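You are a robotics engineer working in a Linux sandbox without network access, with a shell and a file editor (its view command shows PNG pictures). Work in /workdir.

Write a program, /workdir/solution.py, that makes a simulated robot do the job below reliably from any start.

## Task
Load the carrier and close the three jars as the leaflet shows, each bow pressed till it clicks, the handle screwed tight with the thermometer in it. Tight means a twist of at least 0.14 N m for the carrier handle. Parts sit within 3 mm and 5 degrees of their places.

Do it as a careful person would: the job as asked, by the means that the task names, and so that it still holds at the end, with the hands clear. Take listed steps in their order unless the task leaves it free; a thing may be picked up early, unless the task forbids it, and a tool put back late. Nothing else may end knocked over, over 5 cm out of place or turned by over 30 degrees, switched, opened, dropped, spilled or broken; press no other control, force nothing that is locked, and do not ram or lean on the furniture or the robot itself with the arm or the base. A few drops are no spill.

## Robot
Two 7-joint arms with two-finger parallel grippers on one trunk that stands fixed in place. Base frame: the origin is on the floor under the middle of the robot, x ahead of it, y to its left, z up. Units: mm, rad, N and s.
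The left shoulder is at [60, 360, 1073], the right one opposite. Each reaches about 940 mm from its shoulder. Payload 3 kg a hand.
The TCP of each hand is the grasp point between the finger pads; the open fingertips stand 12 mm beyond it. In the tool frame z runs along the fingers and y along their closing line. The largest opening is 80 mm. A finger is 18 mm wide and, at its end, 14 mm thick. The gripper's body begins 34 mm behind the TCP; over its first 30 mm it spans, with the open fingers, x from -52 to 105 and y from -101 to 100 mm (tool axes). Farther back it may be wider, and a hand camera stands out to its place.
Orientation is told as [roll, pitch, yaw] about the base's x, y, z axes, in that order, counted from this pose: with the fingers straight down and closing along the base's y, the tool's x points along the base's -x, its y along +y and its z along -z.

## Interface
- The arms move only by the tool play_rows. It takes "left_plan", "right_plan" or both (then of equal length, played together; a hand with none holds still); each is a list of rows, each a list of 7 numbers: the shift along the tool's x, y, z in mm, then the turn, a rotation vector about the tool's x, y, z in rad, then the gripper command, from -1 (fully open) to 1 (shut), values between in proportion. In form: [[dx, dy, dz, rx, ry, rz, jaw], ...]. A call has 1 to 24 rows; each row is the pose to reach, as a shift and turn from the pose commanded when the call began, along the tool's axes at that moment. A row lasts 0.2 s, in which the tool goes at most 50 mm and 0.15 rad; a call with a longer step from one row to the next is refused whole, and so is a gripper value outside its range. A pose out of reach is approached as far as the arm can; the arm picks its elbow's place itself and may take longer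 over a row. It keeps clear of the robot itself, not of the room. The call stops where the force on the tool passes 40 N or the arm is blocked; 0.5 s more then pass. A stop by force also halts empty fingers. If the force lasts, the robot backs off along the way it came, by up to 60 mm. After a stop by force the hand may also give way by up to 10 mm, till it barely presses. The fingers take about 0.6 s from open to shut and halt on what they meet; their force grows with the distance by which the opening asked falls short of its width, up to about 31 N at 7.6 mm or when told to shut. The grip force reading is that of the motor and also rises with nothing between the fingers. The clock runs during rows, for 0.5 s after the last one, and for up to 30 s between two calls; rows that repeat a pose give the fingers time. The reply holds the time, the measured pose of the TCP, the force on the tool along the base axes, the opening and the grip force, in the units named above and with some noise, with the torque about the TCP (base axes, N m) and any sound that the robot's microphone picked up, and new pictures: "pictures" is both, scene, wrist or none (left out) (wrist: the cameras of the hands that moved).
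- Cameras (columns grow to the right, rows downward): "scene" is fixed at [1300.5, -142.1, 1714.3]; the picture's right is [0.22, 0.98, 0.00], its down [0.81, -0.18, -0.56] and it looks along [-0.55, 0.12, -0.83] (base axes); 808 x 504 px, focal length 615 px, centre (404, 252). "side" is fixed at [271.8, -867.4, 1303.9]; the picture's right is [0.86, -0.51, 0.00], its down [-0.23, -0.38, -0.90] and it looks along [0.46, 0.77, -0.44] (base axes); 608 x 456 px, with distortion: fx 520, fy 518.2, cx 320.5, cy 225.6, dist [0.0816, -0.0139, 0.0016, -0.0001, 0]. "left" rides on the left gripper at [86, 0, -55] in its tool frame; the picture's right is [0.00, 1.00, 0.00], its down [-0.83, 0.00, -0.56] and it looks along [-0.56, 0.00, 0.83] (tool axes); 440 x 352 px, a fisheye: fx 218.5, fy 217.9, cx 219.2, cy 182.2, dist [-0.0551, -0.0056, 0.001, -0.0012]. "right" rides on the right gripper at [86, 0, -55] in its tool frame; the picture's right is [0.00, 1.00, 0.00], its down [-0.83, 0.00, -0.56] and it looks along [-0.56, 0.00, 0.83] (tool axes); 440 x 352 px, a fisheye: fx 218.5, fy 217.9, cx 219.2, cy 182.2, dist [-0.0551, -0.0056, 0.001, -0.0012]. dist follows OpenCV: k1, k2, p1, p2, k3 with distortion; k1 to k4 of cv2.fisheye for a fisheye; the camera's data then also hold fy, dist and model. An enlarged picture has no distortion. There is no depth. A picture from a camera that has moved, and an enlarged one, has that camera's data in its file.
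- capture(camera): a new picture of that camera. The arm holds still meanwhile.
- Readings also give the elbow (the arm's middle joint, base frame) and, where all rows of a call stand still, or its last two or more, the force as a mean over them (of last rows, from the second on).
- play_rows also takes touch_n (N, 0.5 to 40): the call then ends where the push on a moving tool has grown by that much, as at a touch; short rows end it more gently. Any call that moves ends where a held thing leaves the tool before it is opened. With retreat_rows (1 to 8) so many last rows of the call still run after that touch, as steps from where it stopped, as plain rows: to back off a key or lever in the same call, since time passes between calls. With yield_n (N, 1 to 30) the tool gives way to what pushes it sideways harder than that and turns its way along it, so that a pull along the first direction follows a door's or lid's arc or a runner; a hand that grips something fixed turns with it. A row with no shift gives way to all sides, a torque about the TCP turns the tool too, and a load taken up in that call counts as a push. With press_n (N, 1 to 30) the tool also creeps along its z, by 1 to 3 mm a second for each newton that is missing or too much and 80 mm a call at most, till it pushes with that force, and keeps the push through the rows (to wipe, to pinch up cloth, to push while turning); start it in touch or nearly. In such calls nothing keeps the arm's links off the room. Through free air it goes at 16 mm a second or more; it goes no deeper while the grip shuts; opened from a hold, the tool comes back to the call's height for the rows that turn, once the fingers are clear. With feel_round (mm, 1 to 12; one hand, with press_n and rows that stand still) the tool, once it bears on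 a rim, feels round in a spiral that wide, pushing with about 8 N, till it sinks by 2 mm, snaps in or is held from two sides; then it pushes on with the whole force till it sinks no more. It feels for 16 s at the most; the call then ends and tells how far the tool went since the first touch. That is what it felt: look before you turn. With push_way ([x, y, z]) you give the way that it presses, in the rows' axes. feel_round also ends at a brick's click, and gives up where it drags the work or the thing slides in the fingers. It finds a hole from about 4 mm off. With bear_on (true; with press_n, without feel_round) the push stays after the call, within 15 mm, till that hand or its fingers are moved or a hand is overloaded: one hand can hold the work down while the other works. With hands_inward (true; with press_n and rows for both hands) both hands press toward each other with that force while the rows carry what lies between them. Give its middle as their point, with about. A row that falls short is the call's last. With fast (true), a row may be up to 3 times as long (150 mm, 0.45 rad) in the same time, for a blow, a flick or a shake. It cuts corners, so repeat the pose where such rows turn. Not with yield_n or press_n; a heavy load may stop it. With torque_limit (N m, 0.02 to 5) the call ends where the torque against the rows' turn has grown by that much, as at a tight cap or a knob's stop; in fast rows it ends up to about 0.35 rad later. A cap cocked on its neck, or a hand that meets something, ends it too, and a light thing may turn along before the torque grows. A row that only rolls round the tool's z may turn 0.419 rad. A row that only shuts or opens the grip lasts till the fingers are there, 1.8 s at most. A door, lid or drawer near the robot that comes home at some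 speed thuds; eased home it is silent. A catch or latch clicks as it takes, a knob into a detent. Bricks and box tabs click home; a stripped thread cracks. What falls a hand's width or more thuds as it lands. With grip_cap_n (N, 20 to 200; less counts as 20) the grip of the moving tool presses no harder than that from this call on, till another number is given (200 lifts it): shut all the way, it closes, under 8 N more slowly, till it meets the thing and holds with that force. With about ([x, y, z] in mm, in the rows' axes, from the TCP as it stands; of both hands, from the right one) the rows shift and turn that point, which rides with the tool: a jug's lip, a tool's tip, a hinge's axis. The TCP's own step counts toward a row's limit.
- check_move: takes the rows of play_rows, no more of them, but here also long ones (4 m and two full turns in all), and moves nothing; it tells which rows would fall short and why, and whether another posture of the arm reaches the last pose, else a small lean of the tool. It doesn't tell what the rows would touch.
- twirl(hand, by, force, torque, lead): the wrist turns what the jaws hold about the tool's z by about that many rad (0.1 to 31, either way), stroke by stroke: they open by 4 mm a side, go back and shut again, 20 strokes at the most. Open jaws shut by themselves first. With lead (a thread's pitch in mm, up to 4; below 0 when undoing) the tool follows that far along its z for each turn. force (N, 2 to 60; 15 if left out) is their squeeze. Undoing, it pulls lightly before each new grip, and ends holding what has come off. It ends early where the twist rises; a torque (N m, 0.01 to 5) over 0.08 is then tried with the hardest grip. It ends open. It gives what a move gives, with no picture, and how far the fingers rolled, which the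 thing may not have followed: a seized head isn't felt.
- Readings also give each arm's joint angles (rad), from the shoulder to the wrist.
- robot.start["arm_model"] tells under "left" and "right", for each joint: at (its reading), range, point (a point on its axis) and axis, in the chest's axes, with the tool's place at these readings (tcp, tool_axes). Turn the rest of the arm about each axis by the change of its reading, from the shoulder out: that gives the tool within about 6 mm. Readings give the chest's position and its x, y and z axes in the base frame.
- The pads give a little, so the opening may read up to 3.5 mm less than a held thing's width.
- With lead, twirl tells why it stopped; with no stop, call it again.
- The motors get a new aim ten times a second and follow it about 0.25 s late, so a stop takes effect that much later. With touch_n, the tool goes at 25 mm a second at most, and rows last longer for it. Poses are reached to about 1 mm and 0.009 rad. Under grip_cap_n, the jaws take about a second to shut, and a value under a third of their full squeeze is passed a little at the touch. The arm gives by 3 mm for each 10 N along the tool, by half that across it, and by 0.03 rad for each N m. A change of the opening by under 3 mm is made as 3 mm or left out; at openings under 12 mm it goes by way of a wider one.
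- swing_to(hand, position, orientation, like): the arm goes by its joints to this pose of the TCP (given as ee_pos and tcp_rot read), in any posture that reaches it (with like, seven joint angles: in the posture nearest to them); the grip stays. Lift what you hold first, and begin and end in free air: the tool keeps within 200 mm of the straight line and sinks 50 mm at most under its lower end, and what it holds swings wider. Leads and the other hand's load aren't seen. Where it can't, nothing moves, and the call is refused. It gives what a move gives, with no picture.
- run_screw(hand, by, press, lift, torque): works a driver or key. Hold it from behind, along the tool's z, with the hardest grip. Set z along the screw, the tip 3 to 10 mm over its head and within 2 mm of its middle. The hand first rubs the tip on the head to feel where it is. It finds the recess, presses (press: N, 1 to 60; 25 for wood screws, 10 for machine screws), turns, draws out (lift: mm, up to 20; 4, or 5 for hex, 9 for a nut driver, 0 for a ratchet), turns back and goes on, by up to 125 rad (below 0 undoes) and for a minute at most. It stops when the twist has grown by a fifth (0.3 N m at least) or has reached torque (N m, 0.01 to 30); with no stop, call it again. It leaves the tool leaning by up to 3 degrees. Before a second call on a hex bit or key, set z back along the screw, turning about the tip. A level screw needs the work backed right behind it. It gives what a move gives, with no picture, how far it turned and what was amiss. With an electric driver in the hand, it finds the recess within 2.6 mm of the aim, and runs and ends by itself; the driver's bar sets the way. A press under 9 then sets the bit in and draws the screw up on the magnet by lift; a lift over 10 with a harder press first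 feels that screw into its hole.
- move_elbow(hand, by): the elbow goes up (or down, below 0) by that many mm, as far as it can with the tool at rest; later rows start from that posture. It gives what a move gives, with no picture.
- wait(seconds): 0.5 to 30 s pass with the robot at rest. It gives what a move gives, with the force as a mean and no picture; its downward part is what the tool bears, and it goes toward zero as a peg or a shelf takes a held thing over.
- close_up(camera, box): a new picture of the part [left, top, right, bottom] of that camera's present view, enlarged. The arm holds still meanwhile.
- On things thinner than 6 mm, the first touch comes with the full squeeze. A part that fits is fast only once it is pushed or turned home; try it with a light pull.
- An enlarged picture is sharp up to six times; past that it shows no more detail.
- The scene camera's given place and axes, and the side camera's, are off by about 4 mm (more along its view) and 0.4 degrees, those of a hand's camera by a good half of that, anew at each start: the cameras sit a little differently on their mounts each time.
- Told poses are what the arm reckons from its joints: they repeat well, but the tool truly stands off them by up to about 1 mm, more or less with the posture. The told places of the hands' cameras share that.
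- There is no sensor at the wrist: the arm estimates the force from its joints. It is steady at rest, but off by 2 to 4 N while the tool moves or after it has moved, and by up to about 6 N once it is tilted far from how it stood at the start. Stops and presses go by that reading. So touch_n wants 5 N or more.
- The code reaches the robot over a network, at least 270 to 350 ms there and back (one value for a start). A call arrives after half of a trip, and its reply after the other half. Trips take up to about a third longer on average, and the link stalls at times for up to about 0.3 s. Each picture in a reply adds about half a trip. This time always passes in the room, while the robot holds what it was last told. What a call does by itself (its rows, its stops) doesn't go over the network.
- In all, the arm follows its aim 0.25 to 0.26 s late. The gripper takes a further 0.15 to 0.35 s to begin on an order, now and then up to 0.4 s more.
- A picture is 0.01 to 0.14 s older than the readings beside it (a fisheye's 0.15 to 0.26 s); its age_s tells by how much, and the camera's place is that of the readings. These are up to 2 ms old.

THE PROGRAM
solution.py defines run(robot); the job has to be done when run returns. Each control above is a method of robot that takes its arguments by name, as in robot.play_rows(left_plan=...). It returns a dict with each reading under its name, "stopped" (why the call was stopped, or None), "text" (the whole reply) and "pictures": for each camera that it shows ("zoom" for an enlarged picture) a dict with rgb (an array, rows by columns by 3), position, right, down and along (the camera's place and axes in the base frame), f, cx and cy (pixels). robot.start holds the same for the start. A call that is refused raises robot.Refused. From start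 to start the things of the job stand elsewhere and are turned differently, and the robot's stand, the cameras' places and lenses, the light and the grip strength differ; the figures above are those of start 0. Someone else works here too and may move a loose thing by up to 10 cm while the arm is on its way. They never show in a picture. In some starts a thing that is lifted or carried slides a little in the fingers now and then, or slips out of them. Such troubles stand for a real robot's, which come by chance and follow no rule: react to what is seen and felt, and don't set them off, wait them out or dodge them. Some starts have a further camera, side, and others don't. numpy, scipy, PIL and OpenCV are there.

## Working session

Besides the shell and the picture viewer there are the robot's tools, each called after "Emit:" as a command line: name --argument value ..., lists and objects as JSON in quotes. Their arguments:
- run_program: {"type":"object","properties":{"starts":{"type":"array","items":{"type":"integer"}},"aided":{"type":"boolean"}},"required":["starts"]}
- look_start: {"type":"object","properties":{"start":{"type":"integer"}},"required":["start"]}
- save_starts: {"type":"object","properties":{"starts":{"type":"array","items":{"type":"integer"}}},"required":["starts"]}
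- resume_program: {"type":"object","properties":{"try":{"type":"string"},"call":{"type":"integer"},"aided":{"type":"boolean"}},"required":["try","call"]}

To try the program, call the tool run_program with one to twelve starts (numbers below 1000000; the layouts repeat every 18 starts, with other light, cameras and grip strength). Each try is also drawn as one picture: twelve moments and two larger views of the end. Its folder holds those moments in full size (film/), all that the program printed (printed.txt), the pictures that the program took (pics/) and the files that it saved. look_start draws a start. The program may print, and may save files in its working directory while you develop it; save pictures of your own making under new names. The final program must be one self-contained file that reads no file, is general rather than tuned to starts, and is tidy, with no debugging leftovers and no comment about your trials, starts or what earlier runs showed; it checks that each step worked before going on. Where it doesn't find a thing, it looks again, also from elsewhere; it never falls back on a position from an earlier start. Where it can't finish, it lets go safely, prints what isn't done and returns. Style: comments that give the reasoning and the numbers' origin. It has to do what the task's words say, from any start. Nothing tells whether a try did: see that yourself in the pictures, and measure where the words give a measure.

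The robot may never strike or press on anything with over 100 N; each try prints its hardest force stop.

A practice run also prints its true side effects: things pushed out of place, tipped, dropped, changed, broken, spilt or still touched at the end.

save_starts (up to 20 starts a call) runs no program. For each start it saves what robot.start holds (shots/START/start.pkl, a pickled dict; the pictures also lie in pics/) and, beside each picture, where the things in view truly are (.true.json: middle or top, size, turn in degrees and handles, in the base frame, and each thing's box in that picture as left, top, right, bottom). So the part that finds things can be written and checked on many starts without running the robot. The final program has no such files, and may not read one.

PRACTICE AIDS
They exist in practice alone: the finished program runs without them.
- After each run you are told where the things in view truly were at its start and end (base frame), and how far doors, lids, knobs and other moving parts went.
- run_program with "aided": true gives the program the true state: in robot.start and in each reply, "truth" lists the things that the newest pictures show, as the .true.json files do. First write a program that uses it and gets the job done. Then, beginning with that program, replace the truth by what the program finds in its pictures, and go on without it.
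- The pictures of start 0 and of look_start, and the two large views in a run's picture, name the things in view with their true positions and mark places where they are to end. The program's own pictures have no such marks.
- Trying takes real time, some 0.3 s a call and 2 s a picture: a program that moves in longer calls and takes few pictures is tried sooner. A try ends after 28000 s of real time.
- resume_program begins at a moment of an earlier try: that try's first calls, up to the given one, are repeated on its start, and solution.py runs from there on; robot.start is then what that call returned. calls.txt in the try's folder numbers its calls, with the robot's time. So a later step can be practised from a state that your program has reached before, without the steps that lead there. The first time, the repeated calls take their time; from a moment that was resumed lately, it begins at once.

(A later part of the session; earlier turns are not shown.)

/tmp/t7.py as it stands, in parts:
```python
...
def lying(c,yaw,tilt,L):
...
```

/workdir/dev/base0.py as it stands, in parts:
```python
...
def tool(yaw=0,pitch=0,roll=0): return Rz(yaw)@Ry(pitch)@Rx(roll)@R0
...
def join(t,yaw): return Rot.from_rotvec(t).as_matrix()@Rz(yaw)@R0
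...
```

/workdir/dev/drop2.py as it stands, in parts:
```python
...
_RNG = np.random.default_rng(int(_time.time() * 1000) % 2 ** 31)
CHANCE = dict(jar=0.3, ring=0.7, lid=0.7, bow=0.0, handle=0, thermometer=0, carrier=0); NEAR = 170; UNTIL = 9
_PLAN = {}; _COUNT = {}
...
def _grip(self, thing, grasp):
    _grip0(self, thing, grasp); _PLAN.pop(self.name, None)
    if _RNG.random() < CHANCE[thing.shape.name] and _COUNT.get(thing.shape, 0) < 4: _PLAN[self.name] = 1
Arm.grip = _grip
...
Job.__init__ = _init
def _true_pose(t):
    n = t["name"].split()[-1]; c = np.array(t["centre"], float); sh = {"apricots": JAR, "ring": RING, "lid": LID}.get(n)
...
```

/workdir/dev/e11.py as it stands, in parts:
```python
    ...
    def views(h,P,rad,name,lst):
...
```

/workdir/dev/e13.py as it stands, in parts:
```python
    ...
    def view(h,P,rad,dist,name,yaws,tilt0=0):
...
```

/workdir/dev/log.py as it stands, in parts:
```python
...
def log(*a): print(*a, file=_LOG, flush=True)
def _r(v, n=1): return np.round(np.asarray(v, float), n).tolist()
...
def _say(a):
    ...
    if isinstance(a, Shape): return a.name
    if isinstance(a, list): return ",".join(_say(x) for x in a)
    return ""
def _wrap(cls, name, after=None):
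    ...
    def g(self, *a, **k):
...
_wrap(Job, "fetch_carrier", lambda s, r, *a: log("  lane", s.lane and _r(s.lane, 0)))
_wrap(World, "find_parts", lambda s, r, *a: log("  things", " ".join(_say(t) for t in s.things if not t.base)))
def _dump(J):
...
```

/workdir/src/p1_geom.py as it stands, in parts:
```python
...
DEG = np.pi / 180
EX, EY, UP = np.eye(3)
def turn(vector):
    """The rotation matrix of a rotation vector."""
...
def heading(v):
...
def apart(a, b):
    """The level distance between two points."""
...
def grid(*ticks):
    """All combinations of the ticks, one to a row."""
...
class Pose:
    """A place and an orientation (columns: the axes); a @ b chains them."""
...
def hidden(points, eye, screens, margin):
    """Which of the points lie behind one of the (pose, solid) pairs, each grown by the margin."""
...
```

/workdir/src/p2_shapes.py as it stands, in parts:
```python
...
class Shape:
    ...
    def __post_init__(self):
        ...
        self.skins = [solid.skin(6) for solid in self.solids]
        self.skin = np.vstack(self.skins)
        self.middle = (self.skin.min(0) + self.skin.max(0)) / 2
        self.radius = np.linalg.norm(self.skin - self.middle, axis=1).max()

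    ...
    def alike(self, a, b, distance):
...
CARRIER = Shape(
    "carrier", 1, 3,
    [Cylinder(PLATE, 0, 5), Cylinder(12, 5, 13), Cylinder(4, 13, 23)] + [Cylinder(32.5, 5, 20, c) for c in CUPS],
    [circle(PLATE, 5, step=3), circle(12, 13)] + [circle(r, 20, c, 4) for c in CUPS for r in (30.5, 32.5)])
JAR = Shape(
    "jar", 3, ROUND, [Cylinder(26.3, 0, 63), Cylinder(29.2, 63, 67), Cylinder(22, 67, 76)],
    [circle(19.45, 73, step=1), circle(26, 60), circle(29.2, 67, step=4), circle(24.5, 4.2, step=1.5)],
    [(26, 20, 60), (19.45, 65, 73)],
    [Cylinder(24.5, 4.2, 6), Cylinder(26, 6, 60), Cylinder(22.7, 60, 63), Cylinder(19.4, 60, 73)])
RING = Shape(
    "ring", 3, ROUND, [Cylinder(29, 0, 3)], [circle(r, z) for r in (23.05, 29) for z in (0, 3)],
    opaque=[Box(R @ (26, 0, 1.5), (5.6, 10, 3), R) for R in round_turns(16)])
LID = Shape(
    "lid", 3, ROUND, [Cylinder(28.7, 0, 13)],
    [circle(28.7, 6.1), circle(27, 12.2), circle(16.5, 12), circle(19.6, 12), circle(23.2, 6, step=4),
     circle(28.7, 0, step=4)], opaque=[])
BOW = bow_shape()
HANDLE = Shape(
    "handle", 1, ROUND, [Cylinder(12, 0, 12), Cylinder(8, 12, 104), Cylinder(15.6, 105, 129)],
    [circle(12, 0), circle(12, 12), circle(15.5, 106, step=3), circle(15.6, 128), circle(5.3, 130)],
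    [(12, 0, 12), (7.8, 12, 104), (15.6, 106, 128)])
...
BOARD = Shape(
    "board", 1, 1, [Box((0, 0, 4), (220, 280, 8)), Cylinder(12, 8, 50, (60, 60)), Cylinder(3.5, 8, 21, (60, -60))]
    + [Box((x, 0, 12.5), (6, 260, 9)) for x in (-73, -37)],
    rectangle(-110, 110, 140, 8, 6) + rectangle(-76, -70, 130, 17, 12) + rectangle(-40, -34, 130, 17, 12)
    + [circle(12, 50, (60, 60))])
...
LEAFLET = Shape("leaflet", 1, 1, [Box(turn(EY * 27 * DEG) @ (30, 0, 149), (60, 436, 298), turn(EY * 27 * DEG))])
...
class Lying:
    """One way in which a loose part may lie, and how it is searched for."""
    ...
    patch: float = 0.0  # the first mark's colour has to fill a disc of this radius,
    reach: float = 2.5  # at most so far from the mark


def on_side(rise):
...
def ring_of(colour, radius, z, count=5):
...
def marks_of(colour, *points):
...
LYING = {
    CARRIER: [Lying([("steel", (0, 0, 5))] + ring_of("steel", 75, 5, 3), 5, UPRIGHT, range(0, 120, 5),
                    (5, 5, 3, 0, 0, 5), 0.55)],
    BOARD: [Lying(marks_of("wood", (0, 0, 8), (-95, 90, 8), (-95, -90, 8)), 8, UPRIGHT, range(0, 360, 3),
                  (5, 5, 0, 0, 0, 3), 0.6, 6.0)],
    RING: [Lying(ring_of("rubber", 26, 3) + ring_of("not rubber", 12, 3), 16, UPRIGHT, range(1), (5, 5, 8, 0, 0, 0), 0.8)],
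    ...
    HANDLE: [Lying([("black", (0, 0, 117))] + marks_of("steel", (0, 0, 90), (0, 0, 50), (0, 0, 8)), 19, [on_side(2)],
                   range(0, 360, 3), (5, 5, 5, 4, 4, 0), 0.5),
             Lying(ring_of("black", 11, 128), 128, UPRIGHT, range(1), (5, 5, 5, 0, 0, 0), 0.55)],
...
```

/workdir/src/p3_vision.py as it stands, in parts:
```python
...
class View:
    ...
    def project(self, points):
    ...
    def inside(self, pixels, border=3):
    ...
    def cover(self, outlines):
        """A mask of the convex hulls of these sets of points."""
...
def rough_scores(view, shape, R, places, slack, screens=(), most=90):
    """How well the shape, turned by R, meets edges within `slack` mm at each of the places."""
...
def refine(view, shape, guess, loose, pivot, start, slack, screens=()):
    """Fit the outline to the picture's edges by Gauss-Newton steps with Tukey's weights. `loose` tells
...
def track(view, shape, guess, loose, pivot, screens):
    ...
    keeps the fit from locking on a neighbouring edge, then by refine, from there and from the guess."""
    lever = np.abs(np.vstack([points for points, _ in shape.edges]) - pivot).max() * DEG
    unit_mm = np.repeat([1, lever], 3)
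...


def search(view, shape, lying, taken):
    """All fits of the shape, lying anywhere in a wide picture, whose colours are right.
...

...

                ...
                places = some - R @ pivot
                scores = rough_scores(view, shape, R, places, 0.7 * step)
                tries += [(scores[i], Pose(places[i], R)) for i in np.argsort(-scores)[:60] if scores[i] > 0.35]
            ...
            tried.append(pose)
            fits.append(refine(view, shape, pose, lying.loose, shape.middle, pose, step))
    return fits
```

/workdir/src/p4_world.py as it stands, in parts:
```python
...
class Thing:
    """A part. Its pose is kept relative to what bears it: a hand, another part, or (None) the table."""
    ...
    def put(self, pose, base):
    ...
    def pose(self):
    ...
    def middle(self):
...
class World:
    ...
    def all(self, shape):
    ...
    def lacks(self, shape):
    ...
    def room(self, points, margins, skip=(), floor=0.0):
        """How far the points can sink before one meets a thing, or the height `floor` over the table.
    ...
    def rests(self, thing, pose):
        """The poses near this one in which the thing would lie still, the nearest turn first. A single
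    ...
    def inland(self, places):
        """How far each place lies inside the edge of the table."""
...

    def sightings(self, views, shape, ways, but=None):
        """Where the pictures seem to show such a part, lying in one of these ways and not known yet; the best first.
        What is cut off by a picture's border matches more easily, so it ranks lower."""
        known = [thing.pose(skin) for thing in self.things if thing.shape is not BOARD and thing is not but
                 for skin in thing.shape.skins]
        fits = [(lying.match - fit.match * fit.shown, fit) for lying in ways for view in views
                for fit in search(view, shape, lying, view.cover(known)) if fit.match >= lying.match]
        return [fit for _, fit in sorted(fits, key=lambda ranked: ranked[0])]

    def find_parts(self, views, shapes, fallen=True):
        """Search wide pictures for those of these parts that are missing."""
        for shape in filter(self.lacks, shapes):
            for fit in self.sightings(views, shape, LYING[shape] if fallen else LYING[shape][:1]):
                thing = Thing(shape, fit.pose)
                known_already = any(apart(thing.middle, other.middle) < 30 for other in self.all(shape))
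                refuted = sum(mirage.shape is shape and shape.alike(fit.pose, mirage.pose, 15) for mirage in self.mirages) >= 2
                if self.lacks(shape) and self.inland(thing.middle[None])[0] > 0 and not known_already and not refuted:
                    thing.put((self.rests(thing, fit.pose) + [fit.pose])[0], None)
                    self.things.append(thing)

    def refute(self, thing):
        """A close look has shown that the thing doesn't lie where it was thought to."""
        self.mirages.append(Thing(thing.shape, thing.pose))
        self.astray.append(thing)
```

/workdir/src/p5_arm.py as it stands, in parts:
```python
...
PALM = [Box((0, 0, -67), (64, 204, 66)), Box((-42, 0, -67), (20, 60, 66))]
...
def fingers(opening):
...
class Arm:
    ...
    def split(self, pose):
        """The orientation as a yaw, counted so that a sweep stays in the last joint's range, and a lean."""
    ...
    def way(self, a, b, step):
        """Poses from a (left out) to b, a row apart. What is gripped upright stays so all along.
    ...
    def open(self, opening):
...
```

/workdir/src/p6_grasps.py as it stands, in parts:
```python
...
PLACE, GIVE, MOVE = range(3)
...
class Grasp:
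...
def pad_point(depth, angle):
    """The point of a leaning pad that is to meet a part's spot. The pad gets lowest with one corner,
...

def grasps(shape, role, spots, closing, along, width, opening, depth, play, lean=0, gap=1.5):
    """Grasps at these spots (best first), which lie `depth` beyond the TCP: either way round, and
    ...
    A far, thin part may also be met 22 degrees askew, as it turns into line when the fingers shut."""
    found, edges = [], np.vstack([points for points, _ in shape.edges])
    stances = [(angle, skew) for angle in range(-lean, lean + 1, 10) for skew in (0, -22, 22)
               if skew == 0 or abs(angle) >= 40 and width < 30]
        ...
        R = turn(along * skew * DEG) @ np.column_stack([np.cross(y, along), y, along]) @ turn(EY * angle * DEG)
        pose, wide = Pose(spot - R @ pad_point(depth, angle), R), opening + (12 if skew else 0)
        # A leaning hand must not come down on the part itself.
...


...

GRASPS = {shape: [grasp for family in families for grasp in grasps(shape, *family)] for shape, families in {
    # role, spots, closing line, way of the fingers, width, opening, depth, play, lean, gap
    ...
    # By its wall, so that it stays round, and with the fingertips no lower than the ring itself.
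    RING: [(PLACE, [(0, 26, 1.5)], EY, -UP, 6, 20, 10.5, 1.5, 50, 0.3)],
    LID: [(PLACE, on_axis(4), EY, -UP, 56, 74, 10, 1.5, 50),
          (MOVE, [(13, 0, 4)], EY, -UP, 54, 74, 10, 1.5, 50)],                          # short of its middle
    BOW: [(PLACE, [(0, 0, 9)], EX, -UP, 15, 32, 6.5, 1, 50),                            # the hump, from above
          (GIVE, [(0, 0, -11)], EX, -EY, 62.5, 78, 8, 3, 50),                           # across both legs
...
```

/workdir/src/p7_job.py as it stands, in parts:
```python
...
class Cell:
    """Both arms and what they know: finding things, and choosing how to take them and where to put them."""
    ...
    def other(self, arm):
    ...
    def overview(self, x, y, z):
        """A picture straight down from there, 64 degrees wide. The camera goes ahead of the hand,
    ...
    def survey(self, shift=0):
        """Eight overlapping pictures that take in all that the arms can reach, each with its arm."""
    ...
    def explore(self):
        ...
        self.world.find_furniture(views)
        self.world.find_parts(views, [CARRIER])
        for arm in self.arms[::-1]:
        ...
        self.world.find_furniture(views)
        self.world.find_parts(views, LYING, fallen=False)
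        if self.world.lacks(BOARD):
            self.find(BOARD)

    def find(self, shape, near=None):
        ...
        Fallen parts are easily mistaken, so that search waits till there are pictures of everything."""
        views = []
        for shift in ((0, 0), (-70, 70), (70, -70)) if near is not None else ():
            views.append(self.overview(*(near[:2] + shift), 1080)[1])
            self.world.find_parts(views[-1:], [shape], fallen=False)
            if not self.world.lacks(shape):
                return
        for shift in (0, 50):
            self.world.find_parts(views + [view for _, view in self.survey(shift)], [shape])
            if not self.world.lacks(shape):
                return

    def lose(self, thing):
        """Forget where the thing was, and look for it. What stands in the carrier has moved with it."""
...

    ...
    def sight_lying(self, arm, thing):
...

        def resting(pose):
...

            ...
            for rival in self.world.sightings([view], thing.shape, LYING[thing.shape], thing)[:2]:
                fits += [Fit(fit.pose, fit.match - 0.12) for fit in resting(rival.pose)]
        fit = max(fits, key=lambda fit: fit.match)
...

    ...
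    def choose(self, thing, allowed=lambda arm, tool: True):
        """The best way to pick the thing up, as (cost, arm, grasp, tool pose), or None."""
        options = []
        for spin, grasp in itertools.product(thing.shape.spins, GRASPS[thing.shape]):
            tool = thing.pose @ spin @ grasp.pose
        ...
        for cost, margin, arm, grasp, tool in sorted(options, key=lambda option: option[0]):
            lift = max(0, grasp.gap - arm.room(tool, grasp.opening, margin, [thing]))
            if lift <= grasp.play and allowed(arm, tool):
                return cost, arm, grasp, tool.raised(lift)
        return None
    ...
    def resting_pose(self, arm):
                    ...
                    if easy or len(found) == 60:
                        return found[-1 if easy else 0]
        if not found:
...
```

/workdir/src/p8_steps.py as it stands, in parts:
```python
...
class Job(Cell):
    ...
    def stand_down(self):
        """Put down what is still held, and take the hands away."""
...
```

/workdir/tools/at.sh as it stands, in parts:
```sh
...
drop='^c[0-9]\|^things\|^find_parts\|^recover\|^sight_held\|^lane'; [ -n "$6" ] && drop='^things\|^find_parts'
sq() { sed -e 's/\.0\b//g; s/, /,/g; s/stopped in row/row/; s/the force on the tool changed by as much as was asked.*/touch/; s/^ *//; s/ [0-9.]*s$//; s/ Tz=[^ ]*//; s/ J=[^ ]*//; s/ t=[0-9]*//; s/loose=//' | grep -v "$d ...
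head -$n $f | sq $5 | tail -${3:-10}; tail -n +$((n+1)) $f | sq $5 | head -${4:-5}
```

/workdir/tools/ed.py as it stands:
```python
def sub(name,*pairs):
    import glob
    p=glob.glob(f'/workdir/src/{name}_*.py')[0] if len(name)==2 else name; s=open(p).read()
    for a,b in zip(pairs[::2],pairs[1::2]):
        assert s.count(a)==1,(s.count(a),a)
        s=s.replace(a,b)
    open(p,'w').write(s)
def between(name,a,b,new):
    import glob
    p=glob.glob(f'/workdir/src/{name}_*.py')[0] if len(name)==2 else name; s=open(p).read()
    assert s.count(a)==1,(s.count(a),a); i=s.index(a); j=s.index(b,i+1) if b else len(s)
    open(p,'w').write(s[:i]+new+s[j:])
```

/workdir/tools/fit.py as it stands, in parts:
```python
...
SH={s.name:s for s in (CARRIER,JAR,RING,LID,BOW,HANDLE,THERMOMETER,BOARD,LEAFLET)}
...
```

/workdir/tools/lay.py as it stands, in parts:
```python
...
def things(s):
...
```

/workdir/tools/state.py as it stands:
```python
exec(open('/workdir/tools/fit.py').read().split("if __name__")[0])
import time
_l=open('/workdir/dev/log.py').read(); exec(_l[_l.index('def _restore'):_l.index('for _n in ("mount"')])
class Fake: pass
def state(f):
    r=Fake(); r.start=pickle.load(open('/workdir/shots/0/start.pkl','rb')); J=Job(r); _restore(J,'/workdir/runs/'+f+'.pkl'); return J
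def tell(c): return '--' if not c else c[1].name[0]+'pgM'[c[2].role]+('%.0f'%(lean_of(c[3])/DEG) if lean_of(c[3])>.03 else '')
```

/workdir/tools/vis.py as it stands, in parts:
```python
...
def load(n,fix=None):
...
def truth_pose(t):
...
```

```bash
cd /workdir; n=$(grep -n "^TRUTH" runs/032_start0/log.txt | sed -n 5p | cut -d: -f1); tail -n +$n runs/032_start0/log.txt | sed -e 's/\.0\b//g; s/, /,/g; s/^ *//; s/ [0-9.]*s$//; s/loose=//' | grep -v '^c[0-9]\|^things\|^find_parts\|^recover\|^sight_held\|^lane' | sed -n '14,50p' | cut -c1-120; python3 tools/fit.py 4 032_start0/v052 032_start2/v044 032_start7/v051 032_start4/v030
```

```text
v061 ring [4,4,0.5,0,0,0] m=0.86/1 at=[646.3,-163.8,742.1] d=[-0.9,1.1,0.1] rot=[0,-0,-0]
pick ring@[646,-164,742],ring@[646,-165,741]
visit ring@[646,-164,742]
v062 ring [4,4,0.5,0,0,0] m=0.40/1 at=[642.8,-165.7,749.7] d=[-3.6,-1.9,-0.3] rot=[-0,0,-0]
v062 ring [4,4,0.5,0,0,0] m=0.86/1 at=[646.5,-164.4,742.1] d=[0.1,-0.6,0.1] rot=[0,-0,-0]
make_room ring@[646,-164,742] 
pick ring@[646,-165,741],thermometer@[766,-331,769]
v063 thermometer [4,1.5,4,4,4,0] m=0.74/1 at=[771.7,-327.1,768.9] d=[5.4,3.8,-0.6] rot=[-0.1,-0,0.8]
v063 thermometer [4,1.5,4,4,4,0] m=0.66/1 at=[772,-332.3,762] d=[5.7,-1.5,0.6] rot=[-2.9,-0,0.1]
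v063 thermometer [4,1.5,4,4,4,0] m=0.50/1 at=[772.1,-331.9,761.4] d=[5.7,-1,-0.1] rot=[3.5,0,-0.1]
v063 thermometer [4,4,4,6,6,0] m=0.75/1 at=[771.8,-327.4,768.4] d=[5.5,3.4,-1] rot=[-0.4,-0,0.8]
v063 thermometer [4,1.5,4,4,4,0] m=0.75/1 at=[771.7,-326.9,769] d=[-0.1,0.4,-0.4] rot=[-0.1,-0,0.1]
v063 thermometer [4,1.5,4,4,4,0] m=0.70/1 at=[772,-332,762.3] d=[0.2,-4.7,0.9] rot=[-3.2,-0.1,-0.6]
v063 thermometer [4,1.5,4,4,4,0] m=0.49/1 at=[772.1,-329.1,761.9] d=[0.3,-1.7,0.4] rot=[2.8,-0.1,-0.6]
v064 thermometer [2,1.5,2,2,2,0] m=0.68/1 at=[771.6,-327.3,768.8] d=[-0.2,-0.3,-0.2] rot=[0.3,0,-0.9]
GOT thermometer@[772,-327,769] right role=1 spot=[0,0,48] lean=0 w=4.7 in tool [-0.1,0,5.3]
put_aside right
pick ring@[646,-164,742],ring@[646,-165,741]
visit ring@[646,-164,742]
v065 ring [4,4,0.5,0,0,0] m=0.36/1 at=[641.1,-167.2,750] d=[-5.4,-2.8,-0.1] rot=[0,0,0]
v065 ring [4,4,0.5,0,0,0] m=0.86/1 at=[646.2,-164.3,742.3] d=[-0.3,0.1,0.3] rot=[0,-0,0]
make_room ring@[646,-164,742] 
pick ring@[646,-165,741],lid@[591,87,747]
v066 lid [4,4,0.5,0,0,0] m=0.81/1 at=[591.1,86.6,747.2] d=[-0.1,-0.7,0.2] rot=[0,-0,-0]
v067 lid [2,2,0.5,0,0,0] m=0.65/1 at=[591.4,86.5,747.4] d=[0.3,-0.1,0.3] rot=[0,0,0]
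GOT lid@[591,86,747] left role=0 spot=[0,0,4] lean=0 w=55.9 in tool [-0.1,0,9.7]
put_aside left
pick ring@[646,-164,742],ring@[646,-165,741]
visit ring@[646,-164,742]
v068 ring [4,4,0.5,0,0,0] m=0.41/1 at=[642.8,-165.9,749.7] d=[-3.4,-1.6,-0.2] rot=[0,0,0]
v068 ring [4,4,0.5,0,0,0] m=0.15/1 at=[641.4,-172.1,741.9] d=[-4.8,-7.8,-0.1] rot=[0,-0,0]
v068 ring [4,4,4,6,6,0] m=0.87/1 at=[646.6,-164.5,742.1] d=[0.4,-0.2,-0.1] rot=[0.1,-0.1,0]
v068 ring [4,4,0.5,0,0,0] m=0.38/1 at=[641.4,-167.4,749.9] d=[-5.1,-2.9,-0.1] rot=[-0,-0,0]
v068 ring [4,4,0.5,0,0,0] m=0.85/1 at=[646.6,-164.5,742.1] d=[0,0,0.1] rot=[0,-0,0]
make_room ring@[647,-165,742] 
pick ring@[646,-165,741],lid@[861,109,747]
v069 lid [4,4,0.5,0,0,0] m=0.78/1 at=[860.5,109.1,747.5] d=[-0,0.1,0.5] rot=[-0,-0,-0]
```

View /tmp/m.png

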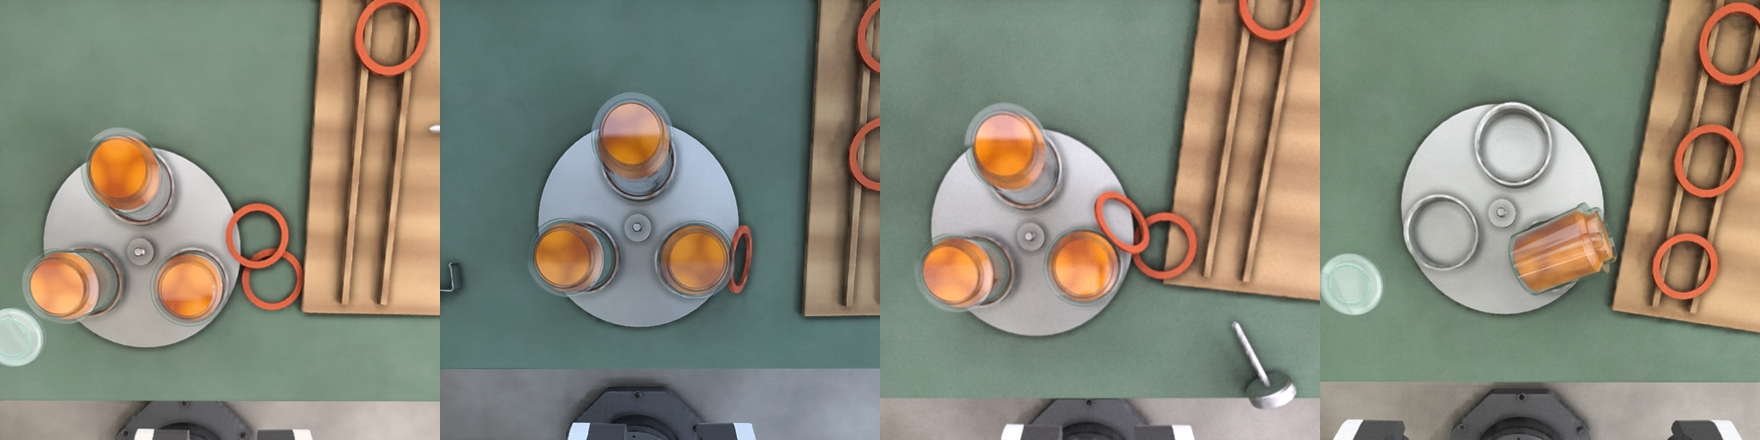

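```bash
cd /workdir; cp -r src /tmp/src_v32; python3 - <<'E'
exec(open('/workdir/tools/ed.py').read())
s=open('/workdir/src/p2_shapes.py').read().rstrip('\n')+'''


def aslant(shape, marks, tilts, levels, match):
    """The ways in which a round part may lean on others, with its lowest point at one of these levels."""
    return [Lying([(marks[0][0], shape.middle)] + marks[1:], height - (R @ (shape.skin - shape.middle).T)[2].min(), [R],
                  range(0, 360 if tilt else 1, 15), (6, 6, 6, 8, 8, 0), match, patch=1, reach=30)
            for tilt in tilts for R in [turn(EX * tilt * DEG)] for height in levels if height < 50 or tilt <= 30]


# Rings, lids and jars are carried over the carrier, so they may come to rest on its plate, cups or jars.
ASLANT = {
    RING: aslant(RING, [("rubber", None)] + ring_of("rubber", 26, 1.5, 8), range(0, 76, 15), (2, 18, 76), 0.65),
    LID: aslant(LID, [("glass", None)] + ring_of("glass", 22, 9), range(0, 76, 15), (2, 18, 80), 0.55),
    JAR: aslant(JAR, [("rubber", None)] + marks_of("fruit", *grid([-15, 15], [0], [20, 55])), range(0, 106, 15), (3, 19), 0.55),
}
'''
open('/workdir/src/p2_shapes.py','w').write(s)
sub('p3','def search(view, shape, lying, taken):','def search(view, shape, lying, taken, screens=()):',
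'scores = rough_scores(view, shape, R, places, 0.7 * step)','scores = rough_scores(view, shape, R, places, 0.7 * step, screens)',
'shape.middle, pose, step))','shape.middle, pose, step, screens))')
E
cat > tools/asl.py <<'E'
exec(open('/workdir/tools/state.py').read())
def cases(pat):
    seen=[]
    for f in sorted(glob.glob('/workdir/runs/'+pat+'/t0*.pkl')):
        t=pickle.load(open(f,'rb')); d=os.path.dirname(f); sh=SH[t['shape']]; P=Pose(*t['pose']); p=P(sh.middle)
        if any(np.linalg.norm(p-q)<2 for q in seen): continue
        seen.append(p); J=state(d[14:]+'/s%04d'%t['state']); W=J.world
        W.things=[x for x in W.things if not (x.shape is sh and not x.base and apart(x.middle,p)<12)]
        yield d,sh,p,np.degrees(np.arccos(P.R[2,2])),J,[load(d+'/v%03d'%n) for n in t['views']]
if __name__=='__main__':
  ims=[]
  for d,sh,p,tilt,J,V in cases(sys.argv[1]):
    W=J.world
    if apart(p,W.all(CARRIER)[0].middle)>125: continue
    known=[t.pose(s) for t in W.things if t.shape not in (BOARD,CARRIER) for s in t.shape.skins]; t0=time.time()
    F=sorted([(f,v) for ly in ASLANT[sh] for v in V for f in search(v,sh,ly,v.cover(known))],key=lambda x:-x[0].match)
    print(d[14:],sh.name,p.astype(int),'tilt %.0f'%tilt,'%.0fs'%(time.time()-t0),*['%.2f v%s %s %.0f@%.0f;'%(f.match,v.name[-2:],(f.pose(sh.middle)-p).round().astype(int).tolist(),np.degrees(np.arccos(f.pose.R[2,2])),heading(f.pose.R[:,2])/DEG) for f,v in F[:4]],'far %.2f'%max([f.match for f,v in F if apart(f.pose(sh.middle),p)>20]+[0]),flush=True)
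    for f,v in F[:1]:
        c=np.clip(v.project(p).astype(int),70,370); ims.append(draw(v,[(sh,f.pose)],2)[2*c[1]-140:2*c[1]+140,2*c[0]-140:2*c[0]+140])
  sheet(ims,6)
E
python3 tools/asl.py '032*' | sed 's/, /,/g'
```

```text
032_start2 ring [ 628 -153  766] tilt 61 2s 0.74 v46 [2,0,0] 61@-95; 0.70 v46 [3,2,2] 66@72; 0.60 v46 [4,-1,17] 62@-92; 0.54 v46 [2,1,2] 69@72; far 0.40
032_start2 ring [ 708 -139  746] tilt 171 4s 0.99 v51 [2,0,-1] 1@43; 0.99 v51 [2,1,1] 10@9; 0.99 v51 [2,0,0] 2@-32; 0.99 v51 [2,0,1] 6@-175; far 0.78
032_start2 ring [ 710 -140  746] tilt 172 5s 0.99 v68 [2,0,1] 22@-62; 0.99 v68 [2,0,1] 25@-34; 0.99 v66 [2,1,1] 7@21; 0.98 v66 [2,1,1] 8@141; far 0.80
032_start4 jar [646 -39 798] tilt 0 9s 0.78 v25 [3,-6,7] 5@89; 0.77 v25 [0,-4,4] 5@43; 0.76 v25 [1,0,0] 1@-35; 0.76 v23 [1,-2,0] 2@87; far 0.65
032_start4 jar [651 -75 782] tilt 70 8s 0.76 v32 [0,0,-2] 74@-70; 0.71 v32 [0,-1,-2] 74@-69; 0.58 v32 [6,-1,16] 74@-71; 0.58 v32 [7,-22,4] 87@-99; far 0.58
032_start7 ring [ 668 -104  749] tilt 15 3s 1.00 v40 [1,2,1] 8@104; 0.99 v40 [1,2,2] 14@118; 0.99 v40 [1,2,3] 6@112; 0.99 v40 [1,2,4] 14@60; far 0.29
032_start7 ring [690 -61 766] tilt 50 4s 0.87 v53 [2,0,4] 50@-51; 0.87 v53 [2,0,0] 49@-51; 0.87 v53 [2,0,1] 50@-51; 0.85 v53 [1,1,-1] 48@-50; far 0.84
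```

View /tmp/m.png

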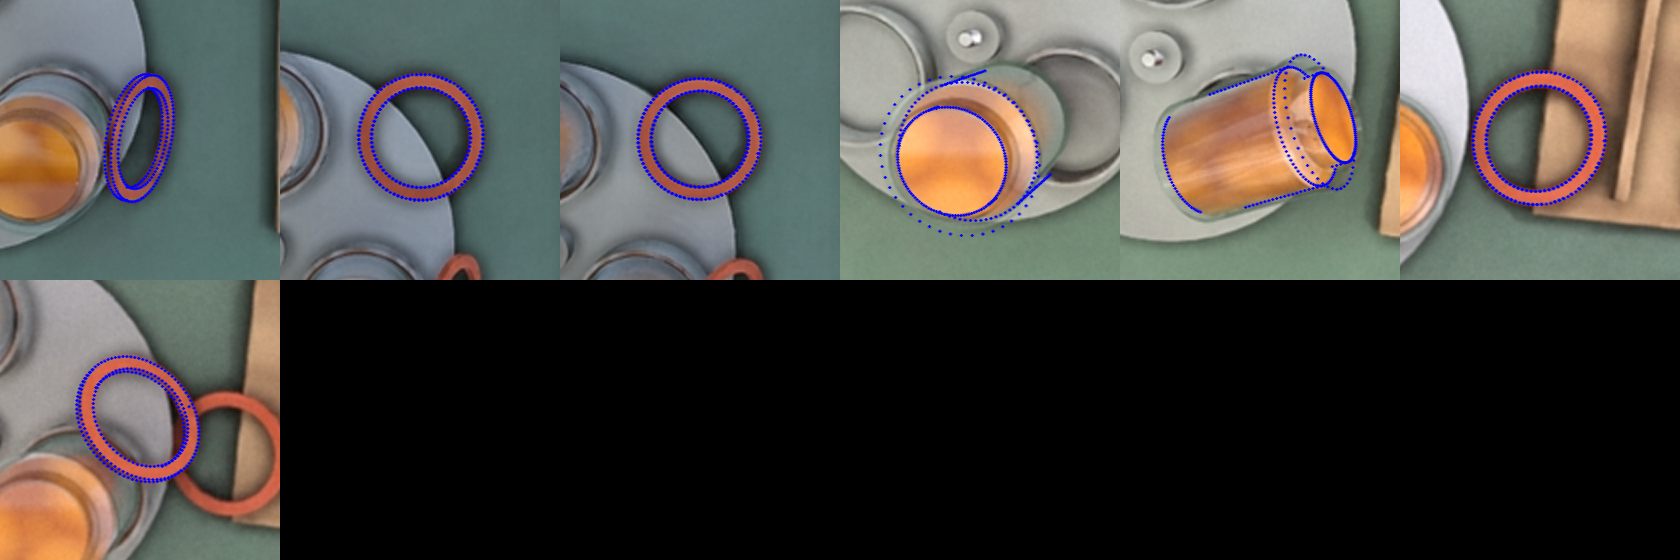

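```bash
cd /workdir; python3 - <<'E'
exec(open('/workdir/tools/ed.py').read())
sub('p3','def search(view, shape, lying, taken, screens=()):','def search(view, shape, lying, taken):',
'scores = rough_scores(view, shape, R, places, 0.7 * step, screens)','scores = rough_scores(view, shape, R, places, 0.7 * step)',
'shape.middle, pose, step, screens))','shape.middle, pose, step))')
between('p4','''    def sightings(''','''    def refute(''','''    def sightings(self, views, shape, ways, but=None):
        """Where the pictures seem to show such a part, lying in one of these ways and not known yet; the best first.
        One picture leaves open how high a thing lies and which way it leans, so all of them have a say:
        by chance, up to about 0.35 of an outline matches."""
        known = [thing.pose(skin) for thing in self.things for skin in thing.shape.skins
                 if thing is not but and thing.shape is not BOARD and not (thing.shape is CARRIER and ways[-1].perched)]
        covers, screens = [view.cover(known) for view in views], self.screens(but)
        found = [(fit.match * fit.shown - lying.match, fit.pose, view) for lying in ways for view, cover in zip(views, covers)
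                 for fit in search(view, shape, lying, cover) if fit.match >= lying.match]

        def evidence(margin, pose, own):
            fits = [refine(view, shape, pose, (2, 2, 2, 1, 1, 1), shape.middle, pose, 3, screens) for view in views if view is not own]
            return margin + sum((fit.match - 0.35) * fit.shown ** 2 for fit in fits)

        found = sorted(found, key=lambda one: -one[0])[:30]
        return [pose for _, pose, _ in sorted(found, key=lambda one: -evidence(*one))]

    def find_part(self, views, shape, ways):
        """Search wide pictures for as many parts of this kind as are missing; tells whether none is left."""
        for pose in self.sightings(views, shape, ways) if self.lacks(shape) else ():
            thing = Thing(shape, pose)
            known_already = any(np.linalg.norm(thing.middle - other.middle) < 30 for other in self.all(shape))
            refuted = sum(mirage.shape is shape and shape.alike(pose, mirage.pose, 15) for mirage in self.mirages) >= 2
            if self.lacks(shape) and self.inland(thing.middle[None])[0] > 0 and not known_already and not refuted:
                thing.put(pose if ways[-1].perched else (self.rests(thing, pose) + [pose])[0], None)
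                self.things.append(thing)
        return not self.lacks(shape)

''')
sub('p2','''    reach: float = 2.5  # at most so far from the mark
''','''    reach: float = 2.5  # at most so far from the mark
    perched: bool = False
''','''match, patch=1, reach=30)''','''match, patch=1, reach=30, perched=True)''')
between('p7','''        views = []
        for shift in ((0, 0)''','''    def lose''','''        views = []
        for shift in ((0, 0), (-70, 70), (70, -70)) if near is not None else ():
            views.append(self.overview(*(near[:2] + shift), 1080)[1])
            if self.world.find_part(views[-1:], shape, LYING[shape][:1]):
                return
        for shift in (0, 50):
            all_views = views + [view for _, view in self.survey(shift)]
            if any(self.world.find_part(all_views, shape, ways[shape]) for ways in (LYING, ASLANT) if shape in ways):
                return

''')
sub('p7','''self.world.find_parts(views, [CARRIER])''','''self.world.find_part(views, CARRIER, LYING[CARRIER])''',
'''        self.world.find_parts(views, LYING, fallen=False)
''','''        for shape, ways in LYING.items():
            self.world.find_part(views, shape, ways[:1])
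''','''resting(rival.pose)]''','''resting(rival)]''')
sub('dev/log.py','''_wrap(World, "find_parts", lambda s, r, *a: log("  things", " ".join(_say(t) for t in s.things if not t.base)))''',
'''_wrap(World, "find_part", lambda s, r, v, sh, w: log("  things", f"v{v[-1].n} ways={len(w)}", " ".join(_say(t) + f"/{np.arccos(t.pose.R[2, 2]) / DEG:.0f}" for t in s.all(sh) if not t.base)))''',
'''    if isinstance(a, list): return ",".join(_say(x) for x in a)''','''    if isinstance(a, list): return ",".join(_say(x) for x in a).strip(",")''')
E
cat > tools/rank.py <<'E'
# the first survey, searched anew: errors of what is found, per kind
exec(open('/workdir/tools/wide.py').read().split("if __name__")[0])
for d,s,J,V in surveys(sys.argv[1]):
    T=[truth_pose(t) for t in lay.things(s%18)]; W=J.world; W.things=[t for t in W.things if t.shape in (CARRIER,LEAFLET)]; out=[]; t0=time.time()
    for sh,ways in LYING.items():
        W.find_part(V,sh,ways[:1]); e=max(min([apart(g(sh.middle),t.middle) for t in W.all(sh)]+[999]) for k,g in T if k is sh)
        if e>6: out.append('%s %.0f'%(sh.name,e))
    print(d[14:],*out,'%.0fs'%(time.time()-t0),end='; ',flush=True)
E
time (python3 tools/rank.py '030_*' > /tmp/w1.txt & python3 tools/rank.py '031_*' > /tmp/w2.txt; wait); cat /tmp/w1.txt /tmp/w2.txt | sed 's/03._start//g'
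```

```text
18 16s; 19 14s; 20 21s; 21 17s; 22 17s; 23 15s; 24 23s; 25 16s; 26 17s; 0 15s; 1 15s; 10 handle 999 15s; 13 13s; 17 16s; 2 22s; 3 17s; 4 17s; 5 17s; 6 handle 999 23s; 7 thermometer 8 15s; Traceback (most recent call last):
  File "/workdir/tools/rank.py", line 6, in <module>
    W.find_part(V,sh,ways[:1]); e=max(min([apart(g(sh.middle),t.middle) for t in W.all(sh)]+[999]) for k,g in T if k is sh)
                                  ~~~^^^^^^^^^^^^^^^^^^^^^^^^^^^^^^^^^^^^^^^^^^^^^^^^^^^^^^^^^^^^^^^^^^^^^^^^^^^^^^^^^^^^^^
ValueError: max() iterable argument is empty
Traceback (most recent call last):
  File "/workdir/tools/rank.py", line 6, in <module>
    W.find_part(V,sh,ways[:1]); e=max(min([apart(g(sh.middle),t.middle) for t in W.all(sh)]+[999]) for k,g in T if k is sh)
                                  ~~~^^^^^^^^^^^^^^^^^^^^^^^^^^^^^^^^^^^^^^^^^^^^^^^^^^^^^^^^^^^^^^^^^^^^^^^^^^^^^^^^^^^^^^
ValueError: max() iterable argument is empty

real	3m10.761s
user	5m47.845s
sys	0m0.836s
```

```bash
cd /workdir; sed -i 's/e=max(min(\(.*\)) for k,g in T if k is sh)/e=max([min(\1) for k,g in T if k is sh]+[0])/' tools/rank.py; cat > /tmp/a.py <<'E'
exec(open('/workdir/tools/wide.py').read().split("if __name__")[0])
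ims=[]
for pat in ('031_start10','031_start6','030_start23'):
  for d,s,J,V in surveys(pat):
    sh=HANDLE; g=[g for k,g in [truth_pose(t) for t in lay.things(s%18)] if k is sh][0]; p=g(sh.middle)
    for v in V:
        if not v.inside(v.project(p),20): continue
        F=[f for f in search(v,sh,LYING[sh][0],v.cover([]))]; f0=refine(v,sh,g,(5,5,5,4,4,0),sh.middle,g,3)
        print(d[-7:],v.name[-2:],p.astype(int),'from truth %.2f/%.2f'%(f0.match,f0.shown),[(round(f.match,2),round(apart(f.pose(sh.middle),p))) for f in sorted(F,key=lambda f:-f.match)[:3]])
        c=np.clip(v.project(p).astype(int),80,360); ims.append(draw(v,[(sh,f0.pose)],1.5)[int(1.5*c[1])-120:int(1.5*c[1])+120,int(1.5*c[0])-120:int(1.5*c[0])+120])
sheet(ims,7)
E
python3 /tmp/a.py
```

```text
start10 05 [ 562 -222  753] from truth 0.52/1.00 [(0.47, 2)]
start10 08 [ 562 -222  753] from truth 0.59/0.70 [(0.45, 14), (0.43, 14), (0.28, 11)]
_start6 08 [ 618 -443  757] from truth 0.68/1.00 [(0.49, 4), (0.38, 12), (0.34, 13)]
start23 05 [ 599 -371  753] from truth 0.68/0.60 []
start23 08 [ 599 -371  753] from truth 0.52/1.00 [(0.51, 2), (0.39, 9), (0.35, 3)]
```

View /tmp/m.png

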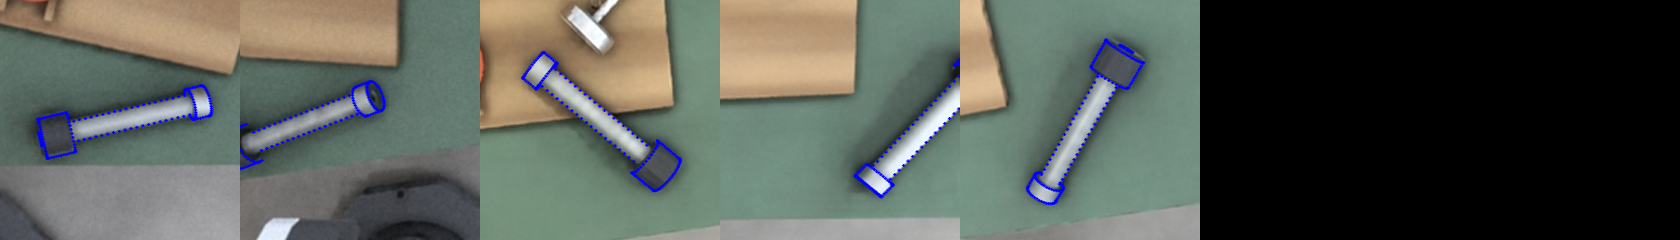

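```bash
cd /workdir; python3 - <<'E'
exec(open('/workdir/tools/ed.py').read())
sub('p2','''range(0, 360, 3), (5, 5, 5, 4, 4, 0), 0.5),''','''range(0, 360, 3), (5, 5, 5, 4, 4, 0), 0.42),''',
'''        self.skin = np.vstack(self.skins)
''','''        self.skin = np.vstack(self.skins)
        self.wire = np.vstack([points for points, _ in self.edges] or self.skins)
''')
sub('p3','''np.abs(np.vstack([points for points, _ in shape.edges]) - pivot)''','''np.abs(shape.wire - pivot)''')
between('p6','''    found, edges = []''','''    stances =''','''    found = []
''')
between('p6','''        pose, wide = Pose(spot''','''    return found''','''        pose = Pose(spot - R @ pad_point(depth, angle), R)
        # A giving hand has to keep its camera out of the taking hand's way.
        keeps_role = abs(angle) <= 10 if role == PLACE else angle == 0 and y is closing
        found.append(Grasp(role if keeps_role else MOVE, pose, spot, y, width, opening + (12 if skew else 0), play, gap,
                           cost=10 * rank + abs(angle) + 3 * abs(skew)))
''')
sub('p6','def grasps(shape, role,','def grasps(role,','in grasps(shape, *family)]','in grasps(*family)]',
'''    RING: [(PLACE, [(0, 26, 1.5)], EY, -UP, 6, 20, 10.5, 1.5, 50, 0.3)],
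''','''    RING: [(PLACE, [(0, 26, 1.5)], EY, -UP, 6, 20, 10.5, 1.5, 50, 0.3),
           (MOVE, [(0, 26, 1.5)], UP, -EY, 3, 16, 7, 1.5, 30)],                         # its faces
''','''1.5, 50)],                          # short of its middle
''','''1.5, 50),                           # short of its middle
          (MOVE, [(0, 0, 4), (13, 0, 4)], EY, -EX, 55, 74, 5, 2, 30),                   # from the side
          (MOVE, [(0, 24, 6)], UP, -EY, 12, 28, 7, 1.5, 30)],                           # its faces
''')
sub('p7','''            lift = max(0, grasp.gap - arm.room(tool, grasp.opening, margin, [thing]))
            if lift <= grasp.play and allowed(arm, tool):
''','''            # The hand comes straight down, and must not land on the thing itself.
            if hidden(wire, tool.p + 1e4 * -UP, [(tool, solid) for solid in fingers(grasp.opening) + PALM], 1).any():
                continue
            lift = max(0, grasp.gap - arm.room(tool, grasp.opening, margin, [thing]))
            if lift <= grasp.play and allowed(arm, tool):
'''.replace('tool.p + 1e4 * -UP','tool.p - 1e4 * UP'),'''        options = []
        for spin, grasp in itertools''','''        options, wire = [], thing.pose(thing.shape.wire)
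        for spin, grasp in itertools''')
s=open('/workdir/dev/drop2.py').read()
s=s[:s.index('def _true_pose')]+'''_lose0 = Job.lose; _SEEN = []
_ov0 = Cell.overview
def _ov(self, *a):
    r = _ov0(self, *a); tr = self.link.readings.get("truth") or []; _SEEN.append((r[1].n, tr["things"] if isinstance(tr, dict) else tr)); return r
Cell.overview = _ov
def _lose(self, thing):
    _SEEN.clear(); shape = thing.shape; W = self.world; before = [o for o in W.all(shape) if o is not thing]; _lose0(self, thing)
    word = {JAR: "apricots", RING: "ring", LID: "lid"}.get(shape); c = W.all(CARRIER)[0].middle
    lost = [t for _, T in _SEEN for t in T if t["name"].split()[-1] == word and all(np.linalg.norm(t["centre"] - o.middle) > 8 for o in before)]
    new = [o for o in W.all(shape) if o not in before]
    if lost:
        t = lost[0]; p = np.array(t["centre"], float); R = turn(EX * t["tilt"] * DEG)
        log(f"TRUTH {shape.name} {_r(p, 0)} tilt={t['tilt']} r={apart(p, c):.0f} v{_SEEN[0][0]}+{len(_SEEN)}", *[f"err={_r(o.middle - p, 0)} tilt={np.arccos(o.pose.R[2, 2]) / DEG:.0f}" for o in new] or ["MISS"])
        _dump(self); pickle.dump(dict(shape=shape.name, pose=(p - R @ shape.middle, R), views=[n for n, _ in _SEEN], state=_N[0]), open(f"t{_N[0]:04d}.pkl", "wb"))
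Job.lose = _lose
_persist0 = Job.persist
def _persist(self, step):
    try: _persist0(self, step)
    except Trouble as t:
        seat = next(s for s in self.seats if not s.thing); log("GAVE UP", seat.shape.name)
        if seat.shape is not RING: raise
        self.stand_down(); seat.thing = Thing(BOW, Pose((0, 0, 0))); seat.thing.base = self.world.all(CARRIER)[0]; seat.thing.offset = Pose((0, 0, -100)); self.world.things.append(seat.thing); self.world.astray = []
Job.persist = _persist
'''
s=s.replace('_COUNT.get(thing.shape, 0) < 4','_COUNT.get(thing.shape, 0) < 3').replace('jar=0.3, ring=0.7, lid=0.7','jar=0.2, ring=0.5, lid=0.8').replace('NEAR = 170','NEAR = 140')
open('/workdir/dev/drop2.py','w').write(s)
E
cat > /tmp/a.py <<'E'
exec(open('/workdir/tools/asl.py').read().split("if __name__")[0])
for d,sh,p,tilt,J,V in cases('032*'):
    W=J.world
    if apart(p,W.all(CARRIER)[0].middle)>135: continue
    before=W.all(sh); t0=time.time(); how='lying' if W.find_part(V,sh,LYING[sh]) else 'aslant' if W.find_part(V,sh,ASLANT[sh]) else None
    for t in [t for t in W.all(sh) if t not in before]:
        t1=time.time(); c=J.choose(t)
        print(d[14:],sh.name,p.astype(int),'%.0f'%tilt,how,(t.middle-p).round(),'%.0f'%np.degrees(np.arccos(t.pose.R[2,2])),tell(c),c and c[2].spot,'%.0fs %.1fs'%(t1-t0,time.time()-t1))
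E
python3 /tmp/a.py; python3 tools/sim.py 0 17 | tail -20 | cut -c1-150
```

```text
032_start0 ring [ 647 -166  746] 172 lying [0. 1. 4.] 0 rp10 [ 0.  26.   1.5] 0s 0.7s
032_start0 ring [ 646 -165  741] 180 lying [41. 17.  6.] 0 rM30 [ 0.  26.   1.5] 1s 1.3s
032_start0 ring [ 646 -165  741] 180 lying [1. 2. 9.] 0 rM20 [ 0.  26.   1.5] 2s 1.0s
032_start2 ring [ 628 -153  766] 61 aslant [ 2. -0.  0.] 61 rp51 [ 0.  26.   1.5] 3s 0.1s
032_start2 ring [ 708 -139  746] 171 lying [ 3. -1.  1.] 0 rM30 [ 0.  26.   1.5] 0s 1.2s
032_start2 ring [ 737 -172  744] 5 lying [2. 1. 6.] 0 rp [ 0.  26.   1.5] 0s 0.1s
032_start2 ring [ 710 -140  746] 172 lying [2. 0. 1.] 0 rM30 [ 0.  26.   1.5] 0s 1.3s
032_start4 jar [646 -39 798] 0 aslant [-0. -3. -1.] 2 rp [ 0.  0. 50.] 13s 0.2s
032_start4 jar [651 -75 782] 70 lying [  5. -22. -13.] 87 lg3 [ 0.  0. 26.] 1s 0.0s
032_start7 ring [ 668 -104  749] 15 lying [1. 1. 1.] nan rM20 [ 0.  26.   1.5] 0s 1.2s
032_start7 ring [690 -61 766] 50 aslant [2. 0. 0.] 49 rp39 [ 0.  26.   1.5] 6s 0.1s/tmp/a.py:8: RuntimeWarning: invalid value encountered in arccos
  print(d[14:],sh.name,p.astype(int),'%.0f'%tilt,how,(t.middle-p).round(),'%.0f'%np.degrees(np.arccos(t.pose.R[2,2])),tell(c),c and c[2].spot,'%.0fs %.1fs'%(t1-t0,time.time()-t1))
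Traceback (most recent call last):
  File "/workdir/tools/sim.py", line 3, in <module>
    exec(open('/workdir/tools/wide.py').read())
    ~~~~^^^^^^^^^^^^^^^^^^^^^^^^^^^^^^^^^^^^^^^
  File "<string>", line 21, in <module>
KeyError: '17'
```

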